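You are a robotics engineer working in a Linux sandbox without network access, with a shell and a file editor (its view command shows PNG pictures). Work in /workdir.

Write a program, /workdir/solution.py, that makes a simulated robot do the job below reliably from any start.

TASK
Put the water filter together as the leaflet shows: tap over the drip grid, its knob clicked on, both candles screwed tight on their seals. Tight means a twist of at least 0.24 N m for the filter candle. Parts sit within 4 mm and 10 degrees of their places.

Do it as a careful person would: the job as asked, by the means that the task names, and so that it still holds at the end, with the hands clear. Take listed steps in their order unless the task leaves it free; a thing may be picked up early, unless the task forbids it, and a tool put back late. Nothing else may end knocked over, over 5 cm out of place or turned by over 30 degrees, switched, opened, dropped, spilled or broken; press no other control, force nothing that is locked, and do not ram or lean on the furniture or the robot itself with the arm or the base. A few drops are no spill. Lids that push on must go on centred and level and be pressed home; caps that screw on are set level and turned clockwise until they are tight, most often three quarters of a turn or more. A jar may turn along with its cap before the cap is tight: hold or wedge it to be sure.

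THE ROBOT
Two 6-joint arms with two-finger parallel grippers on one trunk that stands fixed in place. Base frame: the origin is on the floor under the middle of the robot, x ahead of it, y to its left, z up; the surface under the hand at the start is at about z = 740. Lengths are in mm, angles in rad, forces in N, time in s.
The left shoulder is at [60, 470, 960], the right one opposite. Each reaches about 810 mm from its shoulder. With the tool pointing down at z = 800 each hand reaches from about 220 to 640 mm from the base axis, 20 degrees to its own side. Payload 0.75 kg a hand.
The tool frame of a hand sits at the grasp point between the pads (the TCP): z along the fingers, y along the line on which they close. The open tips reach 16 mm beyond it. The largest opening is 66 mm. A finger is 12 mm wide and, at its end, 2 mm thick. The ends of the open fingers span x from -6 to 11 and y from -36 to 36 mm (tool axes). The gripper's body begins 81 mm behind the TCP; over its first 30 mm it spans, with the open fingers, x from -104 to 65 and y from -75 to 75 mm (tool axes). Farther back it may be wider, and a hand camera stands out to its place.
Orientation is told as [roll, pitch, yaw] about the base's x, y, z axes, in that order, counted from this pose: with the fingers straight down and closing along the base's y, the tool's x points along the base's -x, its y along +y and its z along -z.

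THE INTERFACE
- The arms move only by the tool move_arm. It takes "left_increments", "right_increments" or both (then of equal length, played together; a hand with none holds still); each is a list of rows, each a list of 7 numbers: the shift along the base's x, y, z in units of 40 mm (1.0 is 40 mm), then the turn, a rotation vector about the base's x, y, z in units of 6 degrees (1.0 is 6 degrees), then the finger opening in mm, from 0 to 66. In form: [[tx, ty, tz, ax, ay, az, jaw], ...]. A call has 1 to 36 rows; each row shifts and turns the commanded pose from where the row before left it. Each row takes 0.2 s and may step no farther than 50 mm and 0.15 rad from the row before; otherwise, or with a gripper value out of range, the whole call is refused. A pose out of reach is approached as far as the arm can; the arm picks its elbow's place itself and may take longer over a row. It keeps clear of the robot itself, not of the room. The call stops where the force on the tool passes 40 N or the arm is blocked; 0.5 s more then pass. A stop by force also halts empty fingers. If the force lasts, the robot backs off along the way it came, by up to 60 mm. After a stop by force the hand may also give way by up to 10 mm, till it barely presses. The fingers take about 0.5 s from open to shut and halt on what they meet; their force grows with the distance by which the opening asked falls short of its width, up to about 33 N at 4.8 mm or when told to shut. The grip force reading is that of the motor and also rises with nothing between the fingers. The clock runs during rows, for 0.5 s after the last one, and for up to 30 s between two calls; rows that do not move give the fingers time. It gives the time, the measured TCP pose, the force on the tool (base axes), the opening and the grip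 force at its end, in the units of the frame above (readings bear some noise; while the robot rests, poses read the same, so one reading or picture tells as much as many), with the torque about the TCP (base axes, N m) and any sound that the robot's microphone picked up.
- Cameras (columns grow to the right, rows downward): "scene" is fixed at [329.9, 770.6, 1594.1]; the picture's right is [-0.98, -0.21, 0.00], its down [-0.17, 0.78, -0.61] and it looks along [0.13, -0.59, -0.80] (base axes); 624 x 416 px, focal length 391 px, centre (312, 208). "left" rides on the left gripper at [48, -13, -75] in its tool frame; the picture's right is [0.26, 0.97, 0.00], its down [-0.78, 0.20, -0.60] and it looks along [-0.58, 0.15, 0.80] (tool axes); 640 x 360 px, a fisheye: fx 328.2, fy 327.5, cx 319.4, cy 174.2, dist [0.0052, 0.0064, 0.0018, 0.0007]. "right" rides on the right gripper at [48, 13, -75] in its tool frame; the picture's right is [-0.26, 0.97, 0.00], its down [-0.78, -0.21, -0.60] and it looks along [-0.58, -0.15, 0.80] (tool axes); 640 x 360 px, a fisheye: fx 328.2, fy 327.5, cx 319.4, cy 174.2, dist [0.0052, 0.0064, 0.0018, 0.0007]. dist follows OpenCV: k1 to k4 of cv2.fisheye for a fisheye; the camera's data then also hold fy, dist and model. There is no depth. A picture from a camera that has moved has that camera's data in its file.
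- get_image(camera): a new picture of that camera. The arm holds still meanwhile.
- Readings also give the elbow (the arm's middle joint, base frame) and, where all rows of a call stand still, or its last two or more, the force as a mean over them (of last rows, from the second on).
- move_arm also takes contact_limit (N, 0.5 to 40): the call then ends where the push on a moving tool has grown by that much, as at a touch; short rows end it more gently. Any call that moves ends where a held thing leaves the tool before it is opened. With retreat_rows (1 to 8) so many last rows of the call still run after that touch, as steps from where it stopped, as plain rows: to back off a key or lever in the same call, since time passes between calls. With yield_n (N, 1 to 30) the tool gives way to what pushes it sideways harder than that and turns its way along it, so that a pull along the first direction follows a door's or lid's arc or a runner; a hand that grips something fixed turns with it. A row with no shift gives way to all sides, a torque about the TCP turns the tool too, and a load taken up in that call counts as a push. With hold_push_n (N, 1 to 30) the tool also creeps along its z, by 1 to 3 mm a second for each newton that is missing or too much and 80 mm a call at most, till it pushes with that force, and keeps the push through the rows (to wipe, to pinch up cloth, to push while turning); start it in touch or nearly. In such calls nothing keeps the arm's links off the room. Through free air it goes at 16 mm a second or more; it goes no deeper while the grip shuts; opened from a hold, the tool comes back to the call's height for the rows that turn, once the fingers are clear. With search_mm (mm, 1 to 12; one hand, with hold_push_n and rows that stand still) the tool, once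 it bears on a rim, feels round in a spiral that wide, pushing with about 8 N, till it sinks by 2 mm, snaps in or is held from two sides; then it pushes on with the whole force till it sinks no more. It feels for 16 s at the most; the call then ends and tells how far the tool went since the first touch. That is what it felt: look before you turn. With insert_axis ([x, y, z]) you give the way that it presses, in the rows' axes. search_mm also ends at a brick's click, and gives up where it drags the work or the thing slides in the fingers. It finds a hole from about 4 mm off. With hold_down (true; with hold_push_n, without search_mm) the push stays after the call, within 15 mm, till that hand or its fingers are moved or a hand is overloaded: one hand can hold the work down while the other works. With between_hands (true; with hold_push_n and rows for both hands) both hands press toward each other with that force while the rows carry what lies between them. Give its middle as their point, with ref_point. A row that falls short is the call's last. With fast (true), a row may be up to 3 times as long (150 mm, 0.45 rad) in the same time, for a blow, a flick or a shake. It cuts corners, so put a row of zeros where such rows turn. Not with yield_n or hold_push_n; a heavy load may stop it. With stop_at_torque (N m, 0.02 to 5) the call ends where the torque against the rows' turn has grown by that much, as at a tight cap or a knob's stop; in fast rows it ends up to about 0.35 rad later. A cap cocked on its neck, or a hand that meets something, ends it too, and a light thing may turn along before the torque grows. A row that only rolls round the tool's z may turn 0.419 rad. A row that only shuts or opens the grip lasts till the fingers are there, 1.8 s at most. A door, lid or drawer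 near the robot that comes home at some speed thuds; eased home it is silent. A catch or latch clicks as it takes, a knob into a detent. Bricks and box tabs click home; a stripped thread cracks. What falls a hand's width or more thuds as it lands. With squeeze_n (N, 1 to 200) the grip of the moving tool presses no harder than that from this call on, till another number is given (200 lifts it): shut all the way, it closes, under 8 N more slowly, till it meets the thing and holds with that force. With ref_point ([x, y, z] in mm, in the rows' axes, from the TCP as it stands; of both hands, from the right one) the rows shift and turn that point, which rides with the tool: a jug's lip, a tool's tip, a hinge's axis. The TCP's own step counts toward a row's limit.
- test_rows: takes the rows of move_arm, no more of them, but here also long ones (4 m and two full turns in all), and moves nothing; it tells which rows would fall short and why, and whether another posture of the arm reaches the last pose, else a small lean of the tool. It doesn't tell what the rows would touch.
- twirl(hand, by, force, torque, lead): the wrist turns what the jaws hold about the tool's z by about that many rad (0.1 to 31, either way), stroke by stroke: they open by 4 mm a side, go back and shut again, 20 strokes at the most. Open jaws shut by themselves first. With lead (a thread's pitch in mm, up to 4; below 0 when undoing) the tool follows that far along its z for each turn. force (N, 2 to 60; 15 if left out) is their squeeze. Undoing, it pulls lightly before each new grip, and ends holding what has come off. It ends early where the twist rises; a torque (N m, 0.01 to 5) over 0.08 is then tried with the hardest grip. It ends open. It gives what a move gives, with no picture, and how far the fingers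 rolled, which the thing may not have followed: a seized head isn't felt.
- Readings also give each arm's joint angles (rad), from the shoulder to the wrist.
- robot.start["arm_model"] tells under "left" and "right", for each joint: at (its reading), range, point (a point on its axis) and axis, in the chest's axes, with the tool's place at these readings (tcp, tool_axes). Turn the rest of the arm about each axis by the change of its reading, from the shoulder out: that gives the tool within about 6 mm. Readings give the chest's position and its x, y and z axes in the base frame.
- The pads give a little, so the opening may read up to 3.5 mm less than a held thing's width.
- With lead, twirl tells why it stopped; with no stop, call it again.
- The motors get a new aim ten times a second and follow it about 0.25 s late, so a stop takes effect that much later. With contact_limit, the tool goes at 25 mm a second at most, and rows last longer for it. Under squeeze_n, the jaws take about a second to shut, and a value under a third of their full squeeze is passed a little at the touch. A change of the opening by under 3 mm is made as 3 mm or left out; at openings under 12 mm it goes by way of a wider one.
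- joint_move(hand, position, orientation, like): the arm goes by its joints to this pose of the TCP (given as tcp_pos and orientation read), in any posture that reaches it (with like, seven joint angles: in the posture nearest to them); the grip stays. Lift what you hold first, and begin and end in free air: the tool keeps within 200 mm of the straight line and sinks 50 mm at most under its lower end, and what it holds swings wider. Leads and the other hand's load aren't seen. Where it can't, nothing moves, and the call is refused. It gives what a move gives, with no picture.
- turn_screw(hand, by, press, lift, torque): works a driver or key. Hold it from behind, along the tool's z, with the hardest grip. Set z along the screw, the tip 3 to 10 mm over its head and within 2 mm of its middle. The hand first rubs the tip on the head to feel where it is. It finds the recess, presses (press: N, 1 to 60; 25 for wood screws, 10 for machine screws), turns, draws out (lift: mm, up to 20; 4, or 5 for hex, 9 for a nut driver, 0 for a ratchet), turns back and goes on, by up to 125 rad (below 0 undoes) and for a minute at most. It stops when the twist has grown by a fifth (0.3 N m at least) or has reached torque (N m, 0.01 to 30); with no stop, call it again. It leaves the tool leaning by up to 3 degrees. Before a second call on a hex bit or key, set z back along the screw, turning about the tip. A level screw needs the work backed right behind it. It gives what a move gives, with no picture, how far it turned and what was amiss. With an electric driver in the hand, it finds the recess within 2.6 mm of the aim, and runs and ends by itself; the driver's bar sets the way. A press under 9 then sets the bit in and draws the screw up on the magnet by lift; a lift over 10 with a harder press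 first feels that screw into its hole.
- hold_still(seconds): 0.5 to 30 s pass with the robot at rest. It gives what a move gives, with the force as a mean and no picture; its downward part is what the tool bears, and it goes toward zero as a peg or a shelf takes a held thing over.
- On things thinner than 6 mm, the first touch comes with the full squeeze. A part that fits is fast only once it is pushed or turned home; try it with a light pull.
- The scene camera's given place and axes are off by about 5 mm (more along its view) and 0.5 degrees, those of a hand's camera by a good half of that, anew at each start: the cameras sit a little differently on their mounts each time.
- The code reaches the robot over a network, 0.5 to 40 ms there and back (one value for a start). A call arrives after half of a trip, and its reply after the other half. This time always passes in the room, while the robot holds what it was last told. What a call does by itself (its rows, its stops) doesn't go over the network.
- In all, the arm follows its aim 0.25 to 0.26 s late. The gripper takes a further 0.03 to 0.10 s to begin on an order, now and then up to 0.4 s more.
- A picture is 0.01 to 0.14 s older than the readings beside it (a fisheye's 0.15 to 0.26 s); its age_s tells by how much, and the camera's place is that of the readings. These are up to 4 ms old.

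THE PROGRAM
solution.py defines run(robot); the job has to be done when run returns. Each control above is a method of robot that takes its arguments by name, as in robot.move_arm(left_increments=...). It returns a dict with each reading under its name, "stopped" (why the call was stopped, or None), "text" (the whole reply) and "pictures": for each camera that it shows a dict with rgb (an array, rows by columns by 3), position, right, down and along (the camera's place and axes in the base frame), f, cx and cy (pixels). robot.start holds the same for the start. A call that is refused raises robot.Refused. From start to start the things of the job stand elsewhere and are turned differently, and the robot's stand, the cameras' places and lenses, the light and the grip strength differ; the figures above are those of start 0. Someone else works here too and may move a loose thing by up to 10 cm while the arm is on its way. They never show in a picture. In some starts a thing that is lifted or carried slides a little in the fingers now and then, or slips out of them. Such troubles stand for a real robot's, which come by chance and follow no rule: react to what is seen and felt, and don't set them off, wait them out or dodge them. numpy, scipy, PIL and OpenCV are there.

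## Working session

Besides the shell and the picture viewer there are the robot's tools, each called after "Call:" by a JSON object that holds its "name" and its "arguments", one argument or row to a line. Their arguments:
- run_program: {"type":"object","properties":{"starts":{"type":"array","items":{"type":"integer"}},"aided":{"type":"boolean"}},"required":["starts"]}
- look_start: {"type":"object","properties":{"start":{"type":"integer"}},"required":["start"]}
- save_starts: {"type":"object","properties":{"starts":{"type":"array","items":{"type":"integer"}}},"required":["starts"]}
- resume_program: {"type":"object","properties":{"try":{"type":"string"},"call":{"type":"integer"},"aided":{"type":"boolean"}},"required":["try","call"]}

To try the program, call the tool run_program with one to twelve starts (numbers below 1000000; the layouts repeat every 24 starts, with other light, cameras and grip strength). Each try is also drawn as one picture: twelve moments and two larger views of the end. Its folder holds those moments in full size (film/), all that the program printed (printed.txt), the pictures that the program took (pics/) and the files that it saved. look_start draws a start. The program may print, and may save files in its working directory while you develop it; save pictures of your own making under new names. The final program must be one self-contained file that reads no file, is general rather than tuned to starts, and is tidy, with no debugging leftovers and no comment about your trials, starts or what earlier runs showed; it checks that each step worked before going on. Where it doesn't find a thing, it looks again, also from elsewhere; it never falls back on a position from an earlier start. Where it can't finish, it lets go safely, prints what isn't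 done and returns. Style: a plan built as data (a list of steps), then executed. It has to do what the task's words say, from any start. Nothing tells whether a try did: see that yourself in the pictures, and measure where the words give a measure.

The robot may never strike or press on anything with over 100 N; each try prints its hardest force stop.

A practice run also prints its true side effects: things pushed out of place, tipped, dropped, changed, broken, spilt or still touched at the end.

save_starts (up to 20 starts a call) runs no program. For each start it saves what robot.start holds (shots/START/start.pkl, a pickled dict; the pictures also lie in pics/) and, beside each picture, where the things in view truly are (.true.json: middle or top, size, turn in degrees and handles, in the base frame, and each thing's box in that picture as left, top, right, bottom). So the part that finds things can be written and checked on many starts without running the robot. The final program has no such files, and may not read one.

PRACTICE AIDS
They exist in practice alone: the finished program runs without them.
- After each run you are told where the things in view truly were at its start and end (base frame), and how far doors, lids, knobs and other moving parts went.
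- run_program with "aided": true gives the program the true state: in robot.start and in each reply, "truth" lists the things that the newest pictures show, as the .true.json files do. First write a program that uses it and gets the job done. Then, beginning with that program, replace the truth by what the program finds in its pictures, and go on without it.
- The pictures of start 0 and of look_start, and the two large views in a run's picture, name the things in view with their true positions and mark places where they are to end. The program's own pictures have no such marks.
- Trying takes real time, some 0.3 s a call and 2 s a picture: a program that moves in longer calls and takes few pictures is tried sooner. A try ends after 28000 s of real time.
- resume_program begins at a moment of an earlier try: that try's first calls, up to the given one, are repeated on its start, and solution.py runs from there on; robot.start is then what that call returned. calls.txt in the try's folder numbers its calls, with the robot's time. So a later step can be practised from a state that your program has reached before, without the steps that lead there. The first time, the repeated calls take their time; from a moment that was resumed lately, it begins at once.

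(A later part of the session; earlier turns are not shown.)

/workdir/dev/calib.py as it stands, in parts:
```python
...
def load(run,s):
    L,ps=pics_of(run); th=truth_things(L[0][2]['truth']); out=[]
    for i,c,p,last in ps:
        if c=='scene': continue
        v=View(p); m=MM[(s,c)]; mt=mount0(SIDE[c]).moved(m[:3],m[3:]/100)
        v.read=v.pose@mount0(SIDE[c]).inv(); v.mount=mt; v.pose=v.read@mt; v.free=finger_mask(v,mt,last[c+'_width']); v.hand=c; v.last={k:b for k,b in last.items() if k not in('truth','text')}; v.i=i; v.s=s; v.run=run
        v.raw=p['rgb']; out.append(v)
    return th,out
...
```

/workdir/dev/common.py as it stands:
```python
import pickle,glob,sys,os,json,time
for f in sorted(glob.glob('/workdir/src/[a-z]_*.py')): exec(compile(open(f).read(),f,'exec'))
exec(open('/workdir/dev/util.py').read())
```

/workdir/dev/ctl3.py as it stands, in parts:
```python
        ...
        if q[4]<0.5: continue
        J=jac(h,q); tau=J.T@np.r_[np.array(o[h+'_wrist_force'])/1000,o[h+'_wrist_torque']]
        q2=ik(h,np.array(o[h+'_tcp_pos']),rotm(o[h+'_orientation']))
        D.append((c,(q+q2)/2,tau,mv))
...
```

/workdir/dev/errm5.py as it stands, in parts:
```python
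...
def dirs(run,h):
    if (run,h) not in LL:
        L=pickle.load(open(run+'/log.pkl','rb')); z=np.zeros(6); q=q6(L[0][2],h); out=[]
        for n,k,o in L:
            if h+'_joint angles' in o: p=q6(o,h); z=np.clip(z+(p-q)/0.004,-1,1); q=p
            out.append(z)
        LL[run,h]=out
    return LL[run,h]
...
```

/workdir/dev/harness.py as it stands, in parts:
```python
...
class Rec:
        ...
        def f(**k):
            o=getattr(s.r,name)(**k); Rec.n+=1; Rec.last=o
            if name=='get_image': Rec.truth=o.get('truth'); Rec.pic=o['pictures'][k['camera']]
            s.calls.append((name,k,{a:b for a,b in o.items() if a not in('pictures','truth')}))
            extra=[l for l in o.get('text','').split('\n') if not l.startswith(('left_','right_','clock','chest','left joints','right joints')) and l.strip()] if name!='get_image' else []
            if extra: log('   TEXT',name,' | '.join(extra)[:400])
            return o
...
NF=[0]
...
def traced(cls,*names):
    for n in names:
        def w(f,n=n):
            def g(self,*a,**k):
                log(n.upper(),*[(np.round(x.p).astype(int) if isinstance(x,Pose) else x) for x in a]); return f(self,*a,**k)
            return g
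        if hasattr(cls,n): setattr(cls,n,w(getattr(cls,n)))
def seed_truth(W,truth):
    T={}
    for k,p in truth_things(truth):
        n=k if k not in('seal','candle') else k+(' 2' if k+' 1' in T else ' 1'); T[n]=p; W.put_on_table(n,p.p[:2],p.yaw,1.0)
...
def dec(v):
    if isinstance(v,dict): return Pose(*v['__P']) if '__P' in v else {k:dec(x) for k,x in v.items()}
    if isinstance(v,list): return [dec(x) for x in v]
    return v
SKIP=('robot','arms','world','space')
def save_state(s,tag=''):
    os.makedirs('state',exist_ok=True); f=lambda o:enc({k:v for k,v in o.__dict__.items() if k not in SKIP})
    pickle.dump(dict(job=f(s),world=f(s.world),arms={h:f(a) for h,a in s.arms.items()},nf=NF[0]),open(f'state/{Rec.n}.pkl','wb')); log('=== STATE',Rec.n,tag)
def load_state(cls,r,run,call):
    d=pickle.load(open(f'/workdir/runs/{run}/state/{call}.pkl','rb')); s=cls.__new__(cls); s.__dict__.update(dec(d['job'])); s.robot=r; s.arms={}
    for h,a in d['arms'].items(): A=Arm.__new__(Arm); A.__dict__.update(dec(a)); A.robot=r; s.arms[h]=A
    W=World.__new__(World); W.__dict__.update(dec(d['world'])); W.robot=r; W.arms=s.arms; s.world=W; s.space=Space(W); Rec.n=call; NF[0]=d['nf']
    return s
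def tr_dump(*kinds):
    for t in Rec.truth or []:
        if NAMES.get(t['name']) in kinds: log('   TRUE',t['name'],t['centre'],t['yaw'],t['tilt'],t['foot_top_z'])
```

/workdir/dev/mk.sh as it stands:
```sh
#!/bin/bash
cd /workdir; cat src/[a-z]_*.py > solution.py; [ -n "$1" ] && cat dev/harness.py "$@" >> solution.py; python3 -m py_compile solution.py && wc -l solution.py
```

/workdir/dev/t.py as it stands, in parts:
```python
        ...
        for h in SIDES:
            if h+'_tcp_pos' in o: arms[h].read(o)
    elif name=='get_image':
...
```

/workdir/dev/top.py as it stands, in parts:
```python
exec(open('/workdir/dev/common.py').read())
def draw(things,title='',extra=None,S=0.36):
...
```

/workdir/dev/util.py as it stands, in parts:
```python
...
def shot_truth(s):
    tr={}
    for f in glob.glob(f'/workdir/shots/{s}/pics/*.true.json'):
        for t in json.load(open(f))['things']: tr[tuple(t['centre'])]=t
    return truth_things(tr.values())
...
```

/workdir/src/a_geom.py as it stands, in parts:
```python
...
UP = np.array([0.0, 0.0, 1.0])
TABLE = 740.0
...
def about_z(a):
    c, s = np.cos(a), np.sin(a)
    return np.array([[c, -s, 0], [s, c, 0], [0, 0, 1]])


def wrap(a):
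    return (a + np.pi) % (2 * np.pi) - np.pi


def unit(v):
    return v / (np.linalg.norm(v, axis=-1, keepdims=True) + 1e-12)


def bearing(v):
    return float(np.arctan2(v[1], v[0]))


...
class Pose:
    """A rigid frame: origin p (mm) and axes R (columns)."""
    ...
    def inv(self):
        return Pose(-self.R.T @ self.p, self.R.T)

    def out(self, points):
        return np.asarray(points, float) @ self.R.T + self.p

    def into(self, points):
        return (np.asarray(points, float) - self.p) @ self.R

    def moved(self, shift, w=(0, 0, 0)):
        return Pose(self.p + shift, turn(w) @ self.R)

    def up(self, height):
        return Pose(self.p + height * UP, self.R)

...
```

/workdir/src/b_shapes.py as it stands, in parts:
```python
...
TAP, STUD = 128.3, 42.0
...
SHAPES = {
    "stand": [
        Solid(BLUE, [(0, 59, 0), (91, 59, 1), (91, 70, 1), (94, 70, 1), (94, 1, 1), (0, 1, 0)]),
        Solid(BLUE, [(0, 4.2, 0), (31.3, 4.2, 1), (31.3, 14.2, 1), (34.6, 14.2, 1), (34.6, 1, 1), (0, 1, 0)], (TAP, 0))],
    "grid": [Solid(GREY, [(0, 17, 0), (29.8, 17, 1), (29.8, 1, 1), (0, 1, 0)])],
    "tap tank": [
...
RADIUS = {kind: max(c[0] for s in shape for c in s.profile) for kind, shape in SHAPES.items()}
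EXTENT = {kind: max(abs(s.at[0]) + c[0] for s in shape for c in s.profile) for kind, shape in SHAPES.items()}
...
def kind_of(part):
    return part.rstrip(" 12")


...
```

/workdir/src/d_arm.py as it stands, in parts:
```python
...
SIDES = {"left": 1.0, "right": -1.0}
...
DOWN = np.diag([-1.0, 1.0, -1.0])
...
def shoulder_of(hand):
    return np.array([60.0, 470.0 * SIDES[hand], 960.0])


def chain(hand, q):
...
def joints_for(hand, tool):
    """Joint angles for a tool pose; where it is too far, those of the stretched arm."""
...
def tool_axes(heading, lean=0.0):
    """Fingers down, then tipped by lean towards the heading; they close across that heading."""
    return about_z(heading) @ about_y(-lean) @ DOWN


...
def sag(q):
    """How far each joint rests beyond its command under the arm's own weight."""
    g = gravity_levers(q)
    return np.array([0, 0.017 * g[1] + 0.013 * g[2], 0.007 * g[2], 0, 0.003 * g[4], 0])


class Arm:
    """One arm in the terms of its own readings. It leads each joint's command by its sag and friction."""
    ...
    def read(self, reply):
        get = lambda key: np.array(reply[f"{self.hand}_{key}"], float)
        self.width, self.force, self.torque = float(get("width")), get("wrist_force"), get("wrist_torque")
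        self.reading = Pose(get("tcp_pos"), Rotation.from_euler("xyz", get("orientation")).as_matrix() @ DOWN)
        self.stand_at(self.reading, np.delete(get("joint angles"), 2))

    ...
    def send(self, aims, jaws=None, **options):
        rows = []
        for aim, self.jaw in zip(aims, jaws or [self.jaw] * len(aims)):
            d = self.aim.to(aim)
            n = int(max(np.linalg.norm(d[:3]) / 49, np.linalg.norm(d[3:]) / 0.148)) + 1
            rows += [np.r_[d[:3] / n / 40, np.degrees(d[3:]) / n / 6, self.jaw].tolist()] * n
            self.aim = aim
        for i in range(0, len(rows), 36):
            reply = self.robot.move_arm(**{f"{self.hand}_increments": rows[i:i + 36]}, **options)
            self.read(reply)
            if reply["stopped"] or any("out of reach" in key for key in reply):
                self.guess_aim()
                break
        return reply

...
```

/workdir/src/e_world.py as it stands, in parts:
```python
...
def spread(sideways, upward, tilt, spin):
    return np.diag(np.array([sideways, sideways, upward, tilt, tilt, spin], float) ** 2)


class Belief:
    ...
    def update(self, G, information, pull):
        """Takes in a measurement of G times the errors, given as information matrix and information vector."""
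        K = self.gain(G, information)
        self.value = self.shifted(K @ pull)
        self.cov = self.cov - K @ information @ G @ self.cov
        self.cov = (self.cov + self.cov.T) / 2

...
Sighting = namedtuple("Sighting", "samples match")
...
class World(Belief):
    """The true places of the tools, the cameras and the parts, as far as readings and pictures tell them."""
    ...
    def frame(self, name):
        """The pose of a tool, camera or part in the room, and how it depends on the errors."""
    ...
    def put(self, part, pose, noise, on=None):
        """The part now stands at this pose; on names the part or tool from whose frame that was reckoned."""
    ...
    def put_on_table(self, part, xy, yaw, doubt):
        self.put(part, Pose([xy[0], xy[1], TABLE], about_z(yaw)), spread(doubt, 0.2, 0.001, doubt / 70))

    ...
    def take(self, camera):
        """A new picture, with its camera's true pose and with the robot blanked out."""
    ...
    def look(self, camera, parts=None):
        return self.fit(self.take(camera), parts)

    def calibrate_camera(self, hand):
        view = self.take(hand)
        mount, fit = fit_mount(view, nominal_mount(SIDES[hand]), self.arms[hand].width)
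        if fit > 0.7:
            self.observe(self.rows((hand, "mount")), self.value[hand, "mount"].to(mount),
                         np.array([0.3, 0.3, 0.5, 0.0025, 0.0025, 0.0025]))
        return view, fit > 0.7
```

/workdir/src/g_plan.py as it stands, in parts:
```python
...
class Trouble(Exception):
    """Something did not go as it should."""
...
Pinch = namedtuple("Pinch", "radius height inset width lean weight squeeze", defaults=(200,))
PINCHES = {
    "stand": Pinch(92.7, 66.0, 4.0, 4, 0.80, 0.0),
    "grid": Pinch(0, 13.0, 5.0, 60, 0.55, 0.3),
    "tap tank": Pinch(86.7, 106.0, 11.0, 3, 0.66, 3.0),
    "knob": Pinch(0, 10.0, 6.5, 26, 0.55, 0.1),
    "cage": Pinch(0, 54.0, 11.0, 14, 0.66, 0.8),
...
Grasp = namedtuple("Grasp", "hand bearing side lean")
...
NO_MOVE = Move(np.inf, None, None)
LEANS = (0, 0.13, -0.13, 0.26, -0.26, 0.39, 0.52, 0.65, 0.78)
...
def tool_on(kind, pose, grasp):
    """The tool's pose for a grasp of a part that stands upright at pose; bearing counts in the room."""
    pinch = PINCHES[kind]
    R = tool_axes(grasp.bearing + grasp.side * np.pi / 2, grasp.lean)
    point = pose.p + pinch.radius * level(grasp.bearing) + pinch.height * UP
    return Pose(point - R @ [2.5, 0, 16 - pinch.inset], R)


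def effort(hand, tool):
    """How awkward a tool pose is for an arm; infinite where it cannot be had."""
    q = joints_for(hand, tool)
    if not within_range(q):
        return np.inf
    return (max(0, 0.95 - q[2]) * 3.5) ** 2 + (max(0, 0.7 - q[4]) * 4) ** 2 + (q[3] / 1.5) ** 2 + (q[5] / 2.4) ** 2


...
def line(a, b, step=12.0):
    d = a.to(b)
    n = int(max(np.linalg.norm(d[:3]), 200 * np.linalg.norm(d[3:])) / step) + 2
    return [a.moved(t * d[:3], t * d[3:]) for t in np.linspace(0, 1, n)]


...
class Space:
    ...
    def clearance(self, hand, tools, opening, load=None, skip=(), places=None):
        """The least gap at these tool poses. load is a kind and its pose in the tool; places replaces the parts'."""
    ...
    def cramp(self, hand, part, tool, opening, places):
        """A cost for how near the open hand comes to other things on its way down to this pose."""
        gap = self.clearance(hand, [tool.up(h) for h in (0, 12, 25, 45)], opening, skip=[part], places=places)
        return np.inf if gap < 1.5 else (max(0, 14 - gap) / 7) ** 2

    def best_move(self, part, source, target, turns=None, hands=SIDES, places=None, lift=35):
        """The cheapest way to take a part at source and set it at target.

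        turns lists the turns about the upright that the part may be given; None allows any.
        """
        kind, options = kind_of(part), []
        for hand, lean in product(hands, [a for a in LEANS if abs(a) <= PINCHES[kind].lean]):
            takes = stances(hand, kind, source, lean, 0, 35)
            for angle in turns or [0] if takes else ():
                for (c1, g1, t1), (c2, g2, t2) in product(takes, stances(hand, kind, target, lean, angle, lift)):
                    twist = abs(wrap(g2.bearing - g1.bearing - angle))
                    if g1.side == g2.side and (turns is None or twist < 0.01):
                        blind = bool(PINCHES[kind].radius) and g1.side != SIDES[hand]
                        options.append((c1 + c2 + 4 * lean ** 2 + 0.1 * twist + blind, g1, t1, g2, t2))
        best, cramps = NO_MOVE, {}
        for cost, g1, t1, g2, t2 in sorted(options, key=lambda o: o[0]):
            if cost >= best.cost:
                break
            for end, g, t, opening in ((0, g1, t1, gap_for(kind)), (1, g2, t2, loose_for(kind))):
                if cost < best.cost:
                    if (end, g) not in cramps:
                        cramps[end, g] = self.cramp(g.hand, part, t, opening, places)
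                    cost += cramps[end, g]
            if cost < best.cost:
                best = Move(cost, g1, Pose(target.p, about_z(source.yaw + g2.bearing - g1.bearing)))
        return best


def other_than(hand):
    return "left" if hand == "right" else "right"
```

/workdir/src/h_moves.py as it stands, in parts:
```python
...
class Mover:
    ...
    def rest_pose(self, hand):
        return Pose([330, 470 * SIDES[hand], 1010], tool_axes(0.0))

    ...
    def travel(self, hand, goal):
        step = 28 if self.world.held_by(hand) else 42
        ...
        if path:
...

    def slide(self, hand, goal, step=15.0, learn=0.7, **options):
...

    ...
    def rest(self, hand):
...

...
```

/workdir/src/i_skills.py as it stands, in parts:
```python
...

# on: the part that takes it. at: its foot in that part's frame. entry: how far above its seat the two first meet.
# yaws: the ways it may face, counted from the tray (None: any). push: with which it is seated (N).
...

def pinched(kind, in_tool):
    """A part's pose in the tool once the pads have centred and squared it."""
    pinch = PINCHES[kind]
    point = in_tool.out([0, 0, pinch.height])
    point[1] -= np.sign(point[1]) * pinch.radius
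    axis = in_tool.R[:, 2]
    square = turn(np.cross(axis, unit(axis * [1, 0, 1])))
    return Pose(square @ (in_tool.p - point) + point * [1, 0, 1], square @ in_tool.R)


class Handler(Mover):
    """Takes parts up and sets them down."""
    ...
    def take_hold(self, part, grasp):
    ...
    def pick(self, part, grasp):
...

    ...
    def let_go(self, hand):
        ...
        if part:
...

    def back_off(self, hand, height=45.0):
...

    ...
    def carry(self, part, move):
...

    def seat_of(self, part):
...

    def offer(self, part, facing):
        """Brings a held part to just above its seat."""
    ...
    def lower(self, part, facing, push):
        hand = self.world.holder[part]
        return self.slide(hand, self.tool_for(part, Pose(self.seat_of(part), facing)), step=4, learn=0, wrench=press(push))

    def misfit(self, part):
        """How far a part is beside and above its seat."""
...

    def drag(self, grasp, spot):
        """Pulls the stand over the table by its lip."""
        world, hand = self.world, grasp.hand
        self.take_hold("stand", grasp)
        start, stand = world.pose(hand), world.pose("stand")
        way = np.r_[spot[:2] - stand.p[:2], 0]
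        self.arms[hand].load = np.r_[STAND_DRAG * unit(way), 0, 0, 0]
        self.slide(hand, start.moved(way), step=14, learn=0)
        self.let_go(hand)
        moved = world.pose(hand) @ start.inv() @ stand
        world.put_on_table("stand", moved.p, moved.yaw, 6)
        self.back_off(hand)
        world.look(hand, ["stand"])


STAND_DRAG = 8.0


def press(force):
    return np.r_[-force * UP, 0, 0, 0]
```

```bash
cd /workdir && python3 - <<'E'
p='/workdir/src/i_skills.py'; s=open(p).read()
a=s.index('# on: the part that takes it'); b=s.index('def pinched')
s=s[:a]+s[b:]
s=s.replace('''Pose(self.seat_of(part), facing)), step=4''','''Pose(self.seat_of(part), facing).up(SEATS[part].drop)), step=4''')
s=s.replace('''STAND_DRAG = 8.0


def press(force):
    return np.r_[-force * UP, 0, 0, 0]
''','').rstrip()+'\n'
s=s.replace('def pinched','''STAND_DRAG = 8.0


def press(force):
    return np.r_[-force * UP, 0, 0, 0]


def pinched''',1)
open(p,'w').write(s)
p='/workdir/src/g_plan.py'; s=open(p).read()
s=s.replace('"grid": Pinch(0, 13.0, 5.0,','"grid": Pinch(0, 14.0, 4.5,')
open(p,'w').write(s)
E
cat > src/g_room.py <<'E'


# ---------------------------------------------------------------- room on the table

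# on: the part that takes it. at: its foot in that part's frame. entry: how far above its seat the two first meet.
# drop: how far above its seat it is let go. push: with which it is seated (N). yaws: the ways it may face, counted
# from the tray (None: any).
Seat = namedtuple("Seat", "on at entry drop push yaws", defaults=(None,))
SEATS = {
    "grid": Seat("stand", (TAP, 0, 4.0), 10, 3, 0.0),
    "tap tank": Seat("stand", (0, 0, 59.0), 11, 0, 3.0, (0,)),
    "knob": Seat("tap tank", (TAP, 0, 47.2), 11, 0, 3.0),
    "cage": Seat("tap tank", (0, 0, 4.0), 29, 0, 2.0),
    "dish": Seat("tap tank", (0, 0, 109.4), 8, 0, 2.0),
    "cartridge": Seat("dish", (0, 0, -28.0), 44, 8, 0.0),
    "candle tank": Seat("dish", (0, 0, 24.0), 8, 0, 3.0, (np.pi / 2, -np.pi / 2)),
    "seal 1": Seat("candle tank", (STUD, 0, 11.0), 31, 14, 0.0),
    "seal 2": Seat("candle tank", (-STUD, 0, 11.0), 31, 14, 0.0),
    "candle 1": Seat("candle tank", (STUD, 0, 19.0), 23, 8, 3.0),
    "candle 2": Seat("candle tank", (-STUD, 0, 19.0), 23, 8, 3.0),
    "lid": Seat("candle tank", (0, 0, 85.2), 10, 0, 2.0),
}
Table = namedtuple("Table", "front right left")
WORK_SPOT = (390.0, -112.0)
FARTHEST_PLACE = 690.0
HANDY = 6.0


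def discs(part, pose):
    """Middles and radii of the discs that a part covers on the table."""
    return [(pose.out([*s.at, 0])[:2], max(c[0] for c in s.profile)) for s in SHAPES[kind_of(part)]]


def gaps_to(points, others):
    """The distance from each point on the table to the nearest of these discs."""
    return np.min([np.linalg.norm(points - middle, axis=1) - radius for middle, radius in others], axis=0)


class Room:
    """Plans where things must stand so that the stand can be drawn within reach of both hands and built upon."""

    def __init__(self, world, space, table):
        self.world, self.space, self.table = world, space, table
        self.fitted, self.drawn = [], False

    def loose(self):
        return [part for part in SEATS if part not in self.fitted]

    def work_spot(self):
        stand = self.world.pose("stand")
        return stand if self.drawn else Pose([max(WORK_SPOT[0], self.table.front + 85), WORK_SPOT[1], TABLE], stand.R)

    def draw_grasp(self):
        """The pinch at the leading point of the stand's lip that serves for the whole way."""
        ends = (self.world.pose("stand"), self.work_spot())
        grasps = [Grasp(hand, bearing(ends[1].p - ends[0].p), side, lean) for hand, side, lean in product(SIDES, (-1, 1), LEANS)]
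        cost = lambda g: sum(effort(g.hand, tool_on("stand", end, g).up(z)) for end in ends for z in (0, 30)) + 4 * g.lean ** 2
        grasp = min(grasps, key=cost)
        return grasp if cost(grasp) < np.inf else None

    def lane(self):
        """The discs that the stand and its tray will pass over, with their margins."""
        ways = [self.work_spot()] if self.drawn else line(self.world.pose("stand"), self.work_spot(), 25)
        return [(middle, radius + (15 if radius > 50 else 25)) for pose in ways for middle, radius in discs("stand", pose)]

    def places_when(self, part):
        """Where everything will be once it is this part's turn, and its seat then."""
        places = {p: self.world.pose(p) for p in self.world.parts}
        if part != "grid":
            places["stand"] = self.work_spot()
        for name, seat in SEATS.items():
            pose = Pose(places[seat.on].out(seat.at), places["stand"].R @ about_z((seat.yaws or [0])[0]))
            if name == part:
                return places, pose
            if name not in self.fitted or not self.drawn:
                places[name] = pose

    def way_to_seat(self, part, source, moving=()):
        places, target = self.places_when(part)
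        places = {p: pose for p, pose in places.items() if p not in moving or list(SEATS).index(p) < list(SEATS).index(part)}
        seat = SEATS[part]
        turns = seat.yaws and [wrap(places["stand"].yaw + yaw - source.yaw) for yaw in seat.yaws]
        return self.space.best_move(part, source, target.up(seat.drop), turns, places=places, lift=seat.entry - seat.drop + 8)

    def in_lane(self, part):
        lane = self.lane()
        return any(gaps_to(middle[None], lane)[0] < radius for middle, radius in discs(part, self.world.pose(part)))

    def misplaced(self):
        """The loose parts that are in the stand's way, or out of reach for their step; the largest first."""
        parts = [p for p in self.loose() if self.in_lane(p)]
        parts += [p for p in self.loose() if p not in parts and self.way_to_seat(p, self.world.pose(p), parts).cost > HANDY]
        return sorted(parts, key=lambda p: -RADIUS[kind_of(p)])

    def free_points(self, part, taken, least):
        """Points on the table where the part has room, and how much."""
        radius = EXTENT[kind_of(part)]
        edge = 22 + 0.8 * radius
        x, y = np.meshgrid(np.arange(self.table.front + edge, FARTHEST_PLACE, 15),
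                           np.arange(self.table.right + edge, self.table.left - edge, 15))
        points = np.column_stack([x.ravel(), y.ravel()])
        room = gaps_to(points, taken) - radius
        return points[room > least], room[room > least]

    def covered(self, parts):
        return [disc for p in parts for disc in discs(p, self.world.pose(p))]

    def place_for(self, part, moving, reserved):
        """A place out of the stand's way from which the part can be fitted; parts that are moving may be there now."""
        world, source = self.world, self.world.pose(part)
        others = [p for p in world.parts if p != part]
        taken = self.covered([p for p in others if p not in moving]) + reserved + [(m, r - 15) for m, r in self.lane()]
        points, room = self.free_points(part, taken, 20)
        user = min(SIDES, key=lambda h: np.linalg.norm(self.work_spot().p - shoulder_of(h)))
        if part in ("tap tank", "dish", "knob"):
            user = other_than(user)
        reach = np.linalg.norm(points - shoulder_of(user)[:2], axis=1) - PINCHES[kind_of(part)].radius
        beside = np.linalg.norm(points - self.work_spot().p[:2], axis=1)
        blocked = gaps_to(points, self.covered(others)) - EXTENT[kind_of(part)] < 20
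        cost = (np.maximum(reach - (560 if RADIUS[kind_of(part)] < 50 else 590), 0) / 25 + np.maximum(300 - reach, 0) / 40
                + np.maximum(205 - beside, 0) / 15 + np.maximum(45 - room, 0) / 12 + blocked
                + np.linalg.norm(points - source.p[:2], axis=1) / 150)
        for _ in range(12 if len(points) else 0):
            i = cost.argmin()
            place = Pose([*points[i], TABLE], source.R)
            if cost[i] < np.inf and self.way_to_seat(part, place, moving).cost < HANDY - 1:
                return place, blocked[i]
            cost[np.linalg.norm(points - points[i], axis=1) < 35] = np.inf
        return None, True

    def move_to(self, part, place):
        """The move that takes a part to a place, or else to where the other hand can take it over."""
        source = self.world.pose(part)
        move = lambda a, b: self.space.best_move(part, a, b, [0] if part in ("tap tank", "candle tank") else None)
        direct = move(source, place)
        if direct.cost < HANDY:
            return direct
        points, room = self.free_points(part, self.covered([p for p in self.world.parts if p != part]), 15)
        reach = np.max([np.linalg.norm(points - shoulder_of(h)[:2], axis=1) for h in SIDES], axis=0)
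        for i in np.argsort(reach + 2 * np.maximum(35 - room, 0))[:40:4]:
            first = move(source, Pose([*points[i], TABLE]))
            if first.cost < HANDY and move(first.target, place).cost < HANDY:
                return first
        return direct

    def next_move(self, parts):
        """The first of these parts that can be shifted now, and its move."""
        reserved = []
        for k, part in enumerate(parts):
            place, blocked = self.place_for(part, parts[k + 1:], reserved)
            move = NO_MOVE if blocked else self.move_to(part, place)
            if move.grasp:
                return part, move
            reserved += discs(part, place) if place else []
        raise Trouble(f"there is no place for the {parts[0]}")
E
cat > dev/fake.py <<'E'
# kinematic stand-in for the robot: perfect tracking, no pictures
exec(open('/workdir/dev/common.py').read())
np.set_printoptions(suppress=True,linewidth=220,precision=2)
TABLES={14:Table(232,-398,900),18:Table(232,-515,790)}
class Fake:
    class Refused(Exception): pass
    def __init__(s,shot):
        s.start=pickle.load(open(f'/workdir/shots/{shot}/start.pkl','rb')); s.q={h:np.delete(s.start[h+'_joint angles'],2) for h in SIDES}
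        s.aim={h:chain(h,s.q[h]-sag(s.q[h])).tool for h in SIDES}; s.w={h:66. for h in SIDES}; s.n=0; s.job=None; s.short=0
    def reply(s):
        s.n+=1; o={'stopped':None,'text':''}
        for h in SIDES:
            T=chain(h,s.q[h]).tool
            o.update({h+'_width':s.w[h],h+'_wrist_force':[0,0,0],h+'_wrist_torque':[0,0,0],h+'_tcp_pos':T.p,h+'_orientation':Rotation.from_matrix(T.R@DOWN).as_euler('xyz'),h+'_joint angles':np.insert(s.q[h],2,0)})
        return o
    def joint_move(s,hand,position,orientation,like):
        s.aim[hand]=Pose(position,Rotation.from_euler('xyz',orientation).as_matrix()@DOWN); q=joints_for(hand,s.aim[hand]); s.q[hand]=q+sag(q); return s.reply()
    def move_arm(s,**k):
        for h in SIDES:
            for r in k.get(h+'_increments',[]):
                s.aim[h]=s.aim[h].moved(np.array(r[:3])*40,np.radians(np.array(r[3:6])*6)); s.w[h]=r[6]
                if np.linalg.norm(chain(h,joints_for(h,s.aim[h])).tool.p-s.aim[h].p)>1: s.short+=1
            if h+'_increments' in k:
                s.q[h]=s.job.arms[h].want.copy() if hasattr(s.job.arms[h],'want') else s.q[h]
                if s.w[h]==0:
                    W=s.job.world; t=W.pose(h).out([2.5,0,10])
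                    p=min(W.parts,key=lambda p:abs(np.hypot(*W.pose(p).into(t)[:2])-PINCHES[kind_of(p)].radius)+abs(W.pose(p).into(t)[2]-PINCHES[kind_of(p)].height)); s.w[h]=PINCHES[kind_of(p)].width
        return s.reply()
_f=Arm.follow
def follow(self,path,**k):
    self.want=path[-1]; return _f(self,path,**k)
Arm.follow=follow
_r=Arm.reset
def reset(self,q):
    _r(self,q); self.want=self.q
Arm.reset=reset
World.look=lambda s,camera,parts=None:{p:Sighting(100,0.7) for p in s.parts}
def seed(W,shot):
    T={}
    for k,p in shot_truth(shot):
        n=k if k not in('seal','candle') else k+(' 2' if k+' 1' in T else ' 1'); T[n]=p; W.put_on_table(n,p.p[:2],p.yaw,1.0)
    return len(T)
E
cat > dev/t3.py <<'E'
exec(open('/workdir/dev/fake.py').read())
for shot in map(int,sys.argv[1:]):
    r=Fake(shot); s=Handler(r); r.job=s; W=s.world; n=seed(W,shot); room=Room(W,s.space,TABLES.get(shot%24,Table(285,-548,750)))
    if n<13: print(shot,'incomplete'); continue
    t=time.time(); print('==',shot,room.draw_grasp())
    m=room.way_to_seat('grid',W.pose('grid')); print('grid',m.cost,m.grasp); room.fitted.append('grid'); W.put('grid',W.pose('stand')@Pose(SEATS['grid'].at),np.eye(6)*1e-6)
    try:
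        for it in range(14):
            ps=room.misplaced()
            if not ps: break
            p,m=room.next_move(ps); print(' ',ps,p,W.pose(p).p[:2].round(),'->',m.target.p[:2].round(),m.grasp.hand,m.grasp.lean,round(m.cost,1)); W.put_on_table(p,m.target.p,m.target.yaw,1)
    except Trouble as e: print('TROUBLE',e,ps)
    print('  '+'; '.join(f'{p} {m.cost:.1f} {m.grasp and m.grasp.hand[0]} {m.grasp and m.grasp.lean}' for p in room.loose() for m in [room.way_to_seat(p,W.pose(p))]),round(time.time()-t))
E
OMP_NUM_THREADS=1 python3 dev/t3.py 0 14
```

```text
== 0 Grasp(hand='left', bearing=-2.4974120372113795, side=1, lean=0.65)
grid 3.0543542868086218 Grasp(hand='left', bearing=3.926990816987241, side=1, lean=0.13)
  ['lid', 'candle tank', 'cage', 'candle 1', 'seal 1', 'seal 2'] lid [ 425. -275.] -> [ 409. -349.] right 0 0.0
  ['candle tank', 'cage', 'candle 1', 'seal 1', 'seal 2'] candle tank [ 664. -152.] -> [ 678. -200.] right 0.39 1.2
  ['cage', 'candle 1', 'seal 1', 'seal 2'] cage [456. 304.] -> [330.  97.] left 0 0.0
  ['candle 1', 'seal 1', 'seal 2'] candle 1 [487. -99.] -> [ 539. -264.] right 0.13 0.1
  ['seal 1', 'seal 2'] seal 1 [338.  12.] -> [ 546. -422.] right 0 0.1
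  ['seal 2'] seal 2 [358. -71.] -> [ 366. -497.] right -0.13 0.1
  tap tank 1.5 l 0.39; knob 1.8 l 0.26; cage 1.9 r 0.26; dish 2.6 l 0.39; cartridge 4.1 l 0.65; candle tank 0.8 r 0.39; seal 1 0.5 r -0.13; seal 2 1.2 r 0.13; candle 1 0.1 r 0; candle 2 0.2 r 0.13; lid 0.5 r 0 33
== 14 None
grid 2.843498177678281 Grasp(hand='left', bearing=4.1887902047863905, side=1, lean=0)
  ['lid', 'candle tank', 'cage', 'candle 1', 'seal 1', 'seal 2'] lid [ 366. -146.] -> [ 521. -304.] right 0 0.0
  ['candle tank', 'cage', 'candle 1', 'seal 1', 'seal 2'] candle tank [616.  67.] -> [325. 805.] left 0.39 2.3
  ['cage', 'candle 1', 'seal 1', 'seal 2'] cage [397. 438.] -> [277.   7.] left 0 0.1
  ['cage', 'candle 1', 'seal 1', 'seal 2'] cage [277.   7.] -> [ 322. -308.] right 0 0.1
  ['candle 1', 'seal 1', 'seal 2'] candle 1 [466. 105.] -> [276.   6.] left 0 0.0
  ['candle 1', 'seal 1', 'seal 2'] candle 1 [276.   6.] -> [276. 111.] left 0 0.0
  ['seal 1', 'seal 2'] seal 1 [340. 143.] -> [268.  -2.] left -0.13 0.2
  ['seal 1', 'seal 2'] seal 1 [268.  -2.] -> [ 388. -362.] right -0.13 0.1
  ['seal 2'] seal 2 [358.   5.] -> [ 268. -242.] right -0.13 0.5
  tap tank 1.8 l 0.39; knob 2.4 l 0.39; cage 0.1 r 0; dish 2.6 l 0.39; cartridge 4.0 l 0.65; candle tank 2.9 l 0.65; seal 1 0.6 r -0.13; seal 2 1.3 r 0.13; candle 1 0.6 r 0.26; candle 2 1.9 r 0.52; lid 0.1 r 0.13 37
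```

```bash
cd /workdir && python3 - <<'E'
p='/workdir/src/g_room.py'; s=open(p).read()
a=s.index('# on: the part'); b=s.index('Table = ')
s=s[:a]+'''# on: the part that takes it. at: its foot in that part's frame. entry: how far above its seat the two first meet.
# drop: how far above its seat it is let go. push: with which it is seated (N). lean: the most that the fingers may
# lean there. yaws: the ways it may face, counted from the tray (None: any).
Seat = namedtuple("Seat", "on at entry drop push lean yaws", defaults=(None,))
SEATS = {
    "grid": Seat("stand", (TAP, 0, 4.0), 10, 3, 0.0, 0.4),
    "tap tank": Seat("stand", (0, 0, 59.0), 11, 0, 3.0, 0.7, (0,)),
    "knob": Seat("tap tank", (TAP, 0, 47.2), 11, 0, 3.0, 0.4),
    "cage": Seat("tap tank", (0, 0, 4.0), 29, 0, 2.0, 0.3),
    "dish": Seat("tap tank", (0, 0, 109.4), 8, 0, 2.0, 0.7),
    "cartridge": Seat("dish", (0, 0, -28.0), 44, 8, 0.0, 0.7),
    "candle tank": Seat("dish", (0, 0, 24.0), 8, 0, 3.0, 0.6, (np.pi / 2, -np.pi / 2)),
    "seal 1": Seat("candle tank", (STUD, 0, 11.0), 31, 14, 0.0, 0.2),
    "seal 2": Seat("candle tank", (-STUD, 0, 11.0), 31, 14, 0.0, 0.2),
    "candle 1": Seat("candle tank", (STUD, 0, 19.0), 23, 8, 3.0, 0.2),
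    "candle 2": Seat("candle tank", (-STUD, 0, 19.0), 23, 8, 3.0, 0.2),
    "lid": Seat("candle tank", (0, 0, 85.2), 10, 0, 2.0, 0.4),
}
'''+s[b:]
a=s.index('    def draw_grasp'); b=s.index('    def lane')
s=s[:a]+'''    def next_pull(self):
        """A pinch at the leading point of the stand's lip, and how far towards the work spot that hand can draw it."""
        stand = self.world.pose("stand")
        way = self.work_spot().p - stand.p
        grasps = [Grasp(hand, bearing(way), side, lean) for hand, side, lean in product(SIDES, (-1, 1), LEANS)]
        for share in (1.0, 0.85, 0.7, 0.5, 0.3):
            ends = [end.up(z) for end in (stand, stand.moved(share * way)) for z in (0, 30)]
            cost, grasp = min((max(effort(g.hand, tool_on("stand", end, g)) for end in ends) + 4 * g.lean ** 2, g)
                              for g in grasps)
            if cost < HANDY - 1.5:
                return grasp, ends[-1].p
        raise Trouble("the stand is out of reach")

'''+s[b:]
s=s.replace("turns, places=places, lift=seat.entry - seat.drop + 8)","turns, places, seat.entry - seat.drop + 8, seat.lean)")
open(p,'w').write(s)
p='/workdir/src/g_plan.py'; s=open(p).read()
s=s.replace("turns=None, hands=SIDES, places=None, lift=35):","turns=None, places=None, lift=35, most_lean=0.7):").replace("product(hands, [a for a in LEANS if abs(a) <= PINCHES[kind].lean])","product(SIDES, [a for a in LEANS if abs(a) <= min(most_lean, PINCHES[kind].lean)])")
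open(p,'w').write(s)
E
sed -i 's/room.draw_grasp()/room.next_pull()/' dev/t3.py
(OMP_NUM_THREADS=1 python3 dev/t3.py 14 18 0 1 2 > dev/o1.txt &  OMP_NUM_THREADS=1 python3 dev/t3.py 4 6 8 20 23 > dev/o2.txt; wait); cat dev/o1.txt dev/o2.txt | sed 's/\[.*\] \([a-z]\)/\1/'
```

```text
== 14 (Grasp(hand='left', bearing=-2.0414970592671278, side=1, lean=0.39), array([451.49,   8.83, 770.  ]))
grid 2.843498177678281 Grasp(hand='left', bearing=4.1887902047863905, side=1, lean=0)
  right 0 0.0
  left 0 0.1
  right 0 0.1
  left 0 0.0
  left 0 0.0
  right 0.52 3.1
  left 0.39 1.2
  right 0.39 1.2
  left -0.13 0.2
  right -0.13 0.1
  right -0.26 0.7
  tap tank 1.8 l 0.39; knob 2.4 l 0.39; cage 0.1 r 0; dish 2.6 l 0.39; cartridge 4.0 l 0.65; candle tank 1.6 r 0.39; seal 1 0.6 r -0.13; seal 2 2.0 r -0.13; candle 1 3.0 r 0.13; candle 2 3.0 r -0.13; lid 0.1 r 0.13 42
== 18 (Grasp(hand='left', bearing=-2.3187819840118893, side=1, lean=0.65), array([ 390., -112.,  770.]))
grid 2.79664665658646 Grasp(hand='left', bearing=4.1887902047863905, side=1, lean=0)
  right 0 0.0
  right 0.39 1.3
  left 0 0.0
  right 0.13 0.1
  right 0 0.1
  left 0 0.0
  right 0.39 1.9
  tap tank 1.6 l 0.39; knob 2.2 l 0.26; cage 0.0 r 0; dish 2.7 l 0.39; cartridge 4.0 l 0.65; candle tank 0.7 r 0.26; seal 1 1.0 r -0.13; seal 2 0.1 r 0.13; candle 1 0.1 r 0; candle 2 0.3 r 0.13; lid 0.5 r 0 30
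== 0 (Grasp(hand='left', bearing=-2.4974120372113795, side=1, lean=0.65), array([ 390., -112.,  770.]))
grid 3.0543542868086218 Grasp(hand='left', bearing=3.926990816987241, side=1, lean=0.13)
  right 0 0.0
  right 0.39 1.2
  left 0 0.0
  right 0.13 0.1
  right 0 0.1
  right -0.13 0.1
  tap tank 1.5 l 0.39; knob 1.8 l 0.26; cage 1.9 r 0.26; dish 2.6 l 0.39; cartridge 4.1 l 0.65; candle tank 0.8 r 0.39; seal 1 0.5 r -0.13; seal 2 1.2 r 0.13; candle 1 0.1 r 0; candle 2 0.2 r 0.13; lid 0.5 r 0 25
== 1 (Grasp(hand='left', bearing=-2.4686177017107007, side=1, lean=0.65), array([ 390., -112.,  770.]))
grid 2.9987178495353817 Grasp(hand='left', bearing=4.1887902047863905, side=1, lean=0)
  right 0 0.0
  right 0.52 1.4
  left 0.13 0.3
  right 0.26 0.3
  right 0.13 0.1
  right 0.26 0.3
  right -0.13 0.1
  tap tank 1.4 l 0.39; knob 1.8 l 0.13; cage 0.1 r 0; dish 2.6 l 0.39; cartridge 3.9 l 0.65; candle tank 1.2 r 0.52; seal 1 0.7 r -0.13; seal 2 1.1 r 0.13; candle 1 0.1 r 0; candle 2 0.4 r 0.13; lid 0.2 r 0.13 27
== 2 (Grasp(hand='left', bearing=-2.4770225880751844, side=1, lean=0.65), array([ 390., -112.,  770.]))
grid 3.052377617436893 Grasp(hand='left', bearing=3.926990816987241, side=1, lean=0.13)
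  right 0 0.0
  left 0 0.0
  right 0 0.0
  right -0.13 0.8
  right 0 0.1
  tap tank 1.5 l 0.39; knob 2.1 l 0.26; cage 1.4 r 0.26; dish 2.6 l 0.39; cartridge 4.0 l 0.65; candle tank 0.9 r 0.39; seal 1 0.5 r -0.13; seal 2 0.3 r 0.13; candle 1 0.1 r 0; candle 2 0.3 r 0.13; lid 0.2 r 0.13 24
== 4 (Grasp(hand='left', bearing=-2.422226097352575, side=1, lean=0.65), array([ 390., -112.,  770.]))
grid 3.1757989163513707 Grasp(hand='left', bearing=4.1887902047863905, side=1, lean=0)
  right 0 0.0
  left 0 0.0
  right 0 0.6
  right 0 0.0
  left 0.13 0.1
  right 0.39 1.8
  tap tank 1.6 l 0.39; knob 2.1 l 0.26; cage 0.1 r 0; dish 2.5 l 0.39; cartridge 3.7 l 0.65; candle tank 0.9 r 0.39; seal 1 0.7 r -0.13; seal 2 0.5 r 0.13; candle 1 0.2 r 0; candle 2 0.2 r 0.13; lid 0.2 r 0.13 24
== 6 (Grasp(hand='left', bearing=-2.3615726705615177, side=1, lean=0.65), array([ 390., -112.,  770.]))
grid 2.888629746119202 Grasp(hand='left', bearing=4.1887902047863905, side=1, lean=0)
  right 0 0.0
  left 0 0.0
  right 0 0.1
  right 0.13 0.2
  left 0 0.0
  right 0 0.1
  tap tank 1.6 l 0.39; knob 2.4 l 0.39; cage 0.0 r 0; dish 2.6 l 0.39; cartridge 3.6 l 0.65; candle tank 1.5 r 0.52; seal 1 2.1 r 0.13; seal 2 0.4 r 0.13; candle 1 0.2 r 0; candle 2 0.2 r 0.13; lid 0.5 r 0 20
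== 8 (Grasp(hand='left', bearing=-2.3928599475473074, side=1, lean=0.65), array([ 390., -112.,  770.]))
grid 3.1624820775380202 Grasp(hand='left', bearing=3.926990816987241, side=1, lean=0.13)
  right 0 0.0
  left 0 0.0
  right 0 0.0
  right 0.13 0.1
  right -0.13 0.1
  tap tank 1.8 l 0.52; knob 2.5 l 0.39; cage 1.9 r 0.26; dish 2.5 l 0.39; cartridge 3.6 l 0.65; candle tank 1.3 r 0.52; seal 1 0.7 r -0.13; seal 2 1.2 r 0.13; candle 1 0.2 r 0; candle 2 0.2 r 0.13; lid 0.3 r 0.13 23
== 20 (Grasp(hand='left', bearing=-2.296051034008431, side=1, lean=0.65), array([ 390., -112.,  770.]))
grid 2.8548619493605507 Grasp(hand='left', bearing=4.4505895925855405, side=1, lean=0)
  right 0 0.0
  left 0 0.1
  right 0 0.1
  right 0.13 0.1
  right 0.13 0.2
  right 0 0.1
  tap tank 1.5 l 0.39; knob 2.0 l 0.26; cage 0.1 r 0; dish 2.5 l 0.39; cartridge 4.0 l 0.65; candle tank 1.1 r 0.39; seal 1 0.5 r -0.13; seal 2 0.5 r 0.13; candle 1 0.1 r 0; candle 2 0.2 r 0.13; lid 0.4 r 0.13 25
== 23 (Grasp(hand='left', bearing=-2.44685437739309, side=1, lean=0.65), array([ 390., -112.,  770.]))
grid 3.338762098021296 Grasp(hand='left', bearing=4.1887902047863905, side=1, lean=0)
  right 0 0.0
  left 0 0.0
  right 0 0.0
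  right 0.13 0.1
  right -0.13 0.4
  tap tank 1.5 l 0.39; knob 1.8 l 0.26; cage 1.9 r 0.26; dish 2.6 l 0.39; cartridge 3.7 l 0.65; candle tank 1.1 r 0.39; seal 1 0.6 r -0.13; seal 2 1.2 r 0.13; candle 1 0.1 r 0; candle 2 0.2 r 0.13; lid 0.4 r 0.13 21
```

```bash
cd /workdir && python3 - <<'E'
p='/workdir/src/g_plan.py'; s=open(p).read()
a=s.index('        gap = self.clearance(hand, [tool.up(h)'); b=s.index('    def best_move')
s=s[:a]+'''        last, way = (self.clearance(hand, [tool.up(h) for h in heights], opening, skip=[part], places=places)
                     for heights in ((0,), (10, 25, 45)))
        return np.inf if min(last, way) < 1.5 else (max(0, 14 - min(last + 6, way)) / 7) ** 2

'''+s[b:]
open(p,'w').write(s)
p='/workdir/src/i_skills.py'; s=open(p).read()
a=s.index('    def drag(self')
s=s[:a]+'''    def drag(self, grasp, spot, riders):
        """Pulls the stand over the table by its lip, with the parts that ride on it."""
        world, hand = self.world, grasp.hand
        self.take_hold("stand", grasp)
        start, stand = world.pose(hand), world.pose("stand")
        way = np.r_[spot[:2] - stand.p[:2], 0]
        self.arms[hand].load = np.r_[STAND_DRAG * unit(way), 0, 0, 0]
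        try:
            self.slide(hand, start.moved(way), step=14, learn=0)
        finally:
            self.let_go(hand)
            moved = world.pose(hand) @ start.inv() @ stand
            world.put_on_table("stand", moved.p, moved.yaw, 6)
            for part in riders:
                world.put(part, world.pose("stand") @ stand.inv() @ world.pose(part), spread(1, 0.3, 0.002, 0.01), on="stand")
        self.back_off(hand)
        world.look(hand)
'''
open(p,'w').write(s)
E
cat > src/j_job.py <<'E'


# ---------------------------------------------------------------- the job

class Job(Handler):
    """The steps of the plan."""

    def use(self, hand):
        """Gets the other hand out of the way."""
        other = other_than(hand)
        if np.linalg.norm(self.world.pose(other).p - self.rest_pose(other).p) > 40:
            self.rest(other)

    def shift_first(self, parts):
        part, move = self.room.next_move(parts)
        self.use(move.grasp.hand)
        self.carry(part, move)

    def make_room(self):
        for _ in range(24):
            parts = self.room.misplaced()
            if not parts:
                return
            self.shift_first(parts)
        raise Trouble("the table could not be cleared")

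    def draw_stand(self):
        for _ in range(5):
            if np.linalg.norm(self.room.work_spot().p - self.world.pose("stand").p) < 14:
                self.room.drawn = True
                return
            grasp, spot = self.room.next_pull()
            self.use(grasp.hand)
            self.drag(grasp, spot, self.room.fitted)
        raise Trouble("the stand does not come to the work spot")

    def fetch(self, part):
        """Takes a part up in a way that serves for its seat; tells the hand and the way the part is to face there."""
        for _ in range(3):
            move = self.room.way_to_seat(part, self.world.pose(part))
            if move.cost < HANDY + 2:
                self.use(move.grasp.hand)
                self.pick(part, move.grasp)
                return move.grasp.hand, move.target.R
            self.shift_first([part])
        raise Trouble(f"the {part} cannot be brought within reach")
E
cat > dev/x2.py <<'E'
class X(Job):
    def begin(s):
        for h in ('right','left'): s.arms[h].reset(joints_for(h,s.rest_pose(h)))
        v=s.world.take('scene'); seed_truth(s.world,Rec.truth); s.world.fit(v)
        for h in SIDES:
            s.travel(h,Pose([400,300*SIDES[h],1000],tool_axes(-0.5*SIDES[h])))
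            v,ok=s.world.calibrate_camera(h); log('mount',ok); s.world.fit(v)
            s.travel(h,Pose([420,200*SIDES[h],960],tool_axes(-0.5*SIDES[h]+1.0,0.2))); s.world.look(h); s.rest(h)
        s.room=Room(s.world,s.space,Table(285,-548,750))
    def fit(s,part,release=True):
        W=s.world; S=SEATS[part]
        h,s.facing=s.fetch(part); s.offer(part,s.facing); log('misfit',s.misfit(part)); save_state(s,'offered '+part)
        s.lower(part,s.facing,S.push); log('misfit',s.misfit(part)); W.look(h); tr_dump(kind_of(part),kind_of(S.on)); log('misfit',s.misfit(part))
        if release: s.finish(part)
    def finish(s,part):
        W=s.world; h=W.holder[part]; s.room.fitted.append(part); D=SEATS[part].drop
        s.let_go(h); W.value[part]=W.value[part].up(-D); s.back_off(h,45+(50 if part=='cage' or SEATS[part].on=='candle tank' else 0)); W.look(h); tr_dump(kind_of(part),kind_of(SEATS[part].on)); log('misfit',s.misfit(part)); save_state(s,'fitted '+part)
traced(X,'pick','fit','offer','lower','let_go','drag','set_down')
E
python3 - <<'E'
p='/workdir/dev/harness.py'; s=open(p).read()
s=s.replace("SKIP=('robot','arms','world','space')","SKIP=('robot','arms','world','space','room')")
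s=s.replace("nf=NF[0]),","nf=NF[0],room={k:(tuple(v) if k=='table' else v) for k,v in f(s.room).items()}),")
s=s.replace("Rec.n=call;","s.room=Room(W,s.space,None); s.room.__dict__.update(dec(d['room'])); s.room.table=Table(*s.room.table); Rec.n=call;")
open(p,'w').write(s)
E
cat > dev/r.py <<'E'
def run(robot):
    r=Rec(robot); s=X(r); W=s.world
    try:
        s.begin(); save_state(s,'begun')
        s.fit('grid'); s.make_room(); save_state(s,'room'); s.draw_stand(); tr_dump('stand','grid'); save_state(s,'drawn'); s.fit('tap tank')
    except Exception: log(traceback.format_exc())
E
dev/mk.sh dev/x2.py dev/r.py
cat > dev/t4.py <<'E'
exec(open('/workdir/dev/fake.py').read())
log=print; save_state=tr_dump=lambda *a:None; traced=lambda *a:None
exec(open('/workdir/dev/x2.py').read())
for shot in map(int,sys.argv[1:]):
    r=Fake(shot); s=X(r); r.job=s; W=s.world; seed(W,shot); s.room=Room(W,s.space,TABLES.get(shot%24,Table(285,-548,750)))
    for h in ('right','left'): s.arms[h].reset(joints_for(h,s.rest_pose(h)))
    s.fit('grid'); s.make_room(); s.draw_stand()
    for p in list(SEATS)[1:]: print(p,r.n,r.short); s.fit(p)
E
OMP_NUM_THREADS=1 python3 dev/t4.py 0 2>&1 | tail -n 60
```

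```text
1549 solution.py
misfit (np.float64(4.263256414560601e-14), np.float64(14.0))
misfit (np.float64(1.5106345774618504e-13), np.float64(3.0))
misfit (np.float64(1.5106345774618504e-13), np.float64(3.0))
misfit (np.float64(1.5106345774618504e-13), np.float64(0.0))
tap tank 83 0
misfit (np.float64(0.05331875225798788), np.float64(15.005853503924186))
misfit (np.float64(5.684341886080802e-14), np.float64(0.0))
misfit (np.float64(5.684341886080802e-14), np.float64(0.0))
misfit (np.float64(5.684341886080802e-14), np.float64(0.0))
knob 95 0
misfit (np.float64(0.01866015971741232), np.float64(14.999553457858042))
misfit (np.float64(0.045980179787538544), np.float64(-0.001112435320806071))
misfit (np.float64(0.045980179787538544), np.float64(-0.001112435320806071))
misfit (np.float64(0.045980179787538544), np.float64(-0.001112435320806071))
cage 107 0
misfit (np.float64(0.020209395672014862), np.float64(32.99978297247765))
misfit (np.float64(0.10191033891932887), np.float64(-0.0011225213037278081))
misfit (np.float64(0.10191033891932887), np.float64(-0.0011225213037278081))
misfit (np.float64(0.10191033891932887), np.float64(-0.0011225213037278081))
dish 120 0
misfit (np.float64(1.4210854715202004e-13), np.float64(11.999999999999886))
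misfit (np.float64(1.1457157353758233e-13), np.float64(-1.1368683772161603e-13))
misfit (np.float64(1.1457157353758233e-13), np.float64(-1.1368683772161603e-13))
misfit (np.float64(1.1457157353758233e-13), np.float64(-1.1368683772161603e-13))
cartridge 134 0
misfit (np.float64(0.04167212176074785), np.float64(49.072645097666054))
misfit (np.float64(4.263256414560601e-14), np.float64(7.999999999999773))
misfit (np.float64(4.263256414560601e-14), np.float64(7.999999999999773))
misfit (np.float64(4.263256414560601e-14), np.float64(-2.2737367544323206e-13))
candle tank 145 0
misfit (np.float64(0.013049342530755645), np.float64(12.402948143345952))
misfit (np.float64(8.038873388460929e-14), np.float64(-2.2737367544323206e-13))
misfit (np.float64(8.038873388460929e-14), np.float64(-2.2737367544323206e-13))
misfit (np.float64(8.038873388460929e-14), np.float64(-2.2737367544323206e-13))
seal 1 158 0
misfit (np.float64(0.01601472051289664), np.float64(35.244902273419825))
misfit (np.float64(0.017311136639862418), np.float64(14.00114762963642))
misfit (np.float64(0.017311136639862418), np.float64(14.00114762963642))
misfit (np.float64(0.017311136639862418), np.float64(0.0011476296364207883))
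seal 2 170 0
misfit (np.float64(5.859285502108464e-14), np.float64(34.999999999999886))
misfit (np.float64(5.684341886080802e-14), np.float64(13.999999999999886))
misfit (np.float64(5.684341886080802e-14), np.float64(13.999999999999886))
misfit (np.float64(5.684341886080802e-14), np.float64(-1.1368683772161603e-13))
candle 1 182 0
misfit (np.float64(6.355287432313019e-14), np.float64(26.999999999999886))
misfit (np.float64(0.0), np.float64(7.999999999999886))
misfit (np.float64(0.0), np.float64(7.999999999999886))
misfit (np.float64(0.0), np.float64(-1.1368683772161603e-13))
candle 2 194 0
misfit (np.float64(0.0030767101121692026), np.float64(27.000025657641913))
misfit (np.float64(0.002282358260778359), np.float64(8.000019160614215))
misfit (np.float64(0.002282358260778359), np.float64(8.000019160614215))
misfit (np.float64(0.002282358260778359), np.float64(1.916061421525228e-05))
lid 206 0
misfit (np.float64(5.684341886080802e-14), np.float64(14.0))
misfit (np.float64(0.0), np.float64(0.0))
misfit (np.float64(0.0), np.float64(0.0))
misfit (np.float64(0.0), np.float64(0.0))
```

Call:
{"name": "run_program", "arguments": {
  "starts": [0],
  "aided": true
}}

```text
start 0: the program ran to its end; ended at 38 s after 17 calls; force stops 0; side effects: none; picture: runs/011_start0/film.png
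truly, at the start (base frame, mm): filter stand middle [607.0, 81.0, 776.0], turned -98.0 degrees; drip grid middle [382.0, 85.0, 749.0], turned 97.0 degrees; tap tank middle [663.0, 362.0, 799.0], turned -92.0 degrees; stone cage middle [456.0, 304.0, 774.0], turned 100.0 degrees; middle dish middle [418.0, 458.0, 756.0], turned 85.0 degrees; carbon cartridge middle [586.0, 526.0, 765.0], turned 101.0 degrees; candle tank middle [664.0, -152.0, 788.0], turned -81.0 degrees; filter lid middle [425.0, -275.0, 762.0], turned 86.0 degrees; rubber seal middle [338.0, 12.0, 744.0], turned 75.0 degrees; rubber seal middle [358.0, -71.0, 744.0], turned 77.0 degrees; tap knob middle [365.0, 183.0, 749.0], turned 120.0 degrees; filter candle middle [487.0, -99.0, 776.0], turned 85.0 degrees; filter candle middle [583.0, -338.0, 776.0], turned 81.0 degrees
truly, at the end (base frame, mm): filter stand middle [607.0, 81.0, 776.0], turned -98.0 degrees; drip grid middle [420.0, 18.0, 749.0], turned 97.0 degrees; tap tank middle [663.0, 362.0, 799.0], turned -92.0 degrees; stone cage middle [456.0, 304.0, 774.0], turned 100.0 degrees; middle dish middle [418.0, 458.0, 756.0], turned 85.0 degrees; carbon cartridge middle [586.0, 526.0, 765.0], turned 101.0 degrees; candle tank middle [664.0, -152.0, 788.0], turned -81.0 degrees; filter lid middle [425.0, -275.0, 762.0], turned 86.0 degrees; rubber seal middle [338.0, 12.0, 744.0], turned 75.0 degrees; rubber seal middle [358.0, -71.0, 744.0], turned 77.0 degrees; tap knob middle [365.0, 183.0, 749.0], turned 120.0 degrees; filter candle middle [487.0, -99.0, 776.0], turned 85.0 degrees; filter candle middle [583.0, -338.0, 776.0], turned 81.0 degrees
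```

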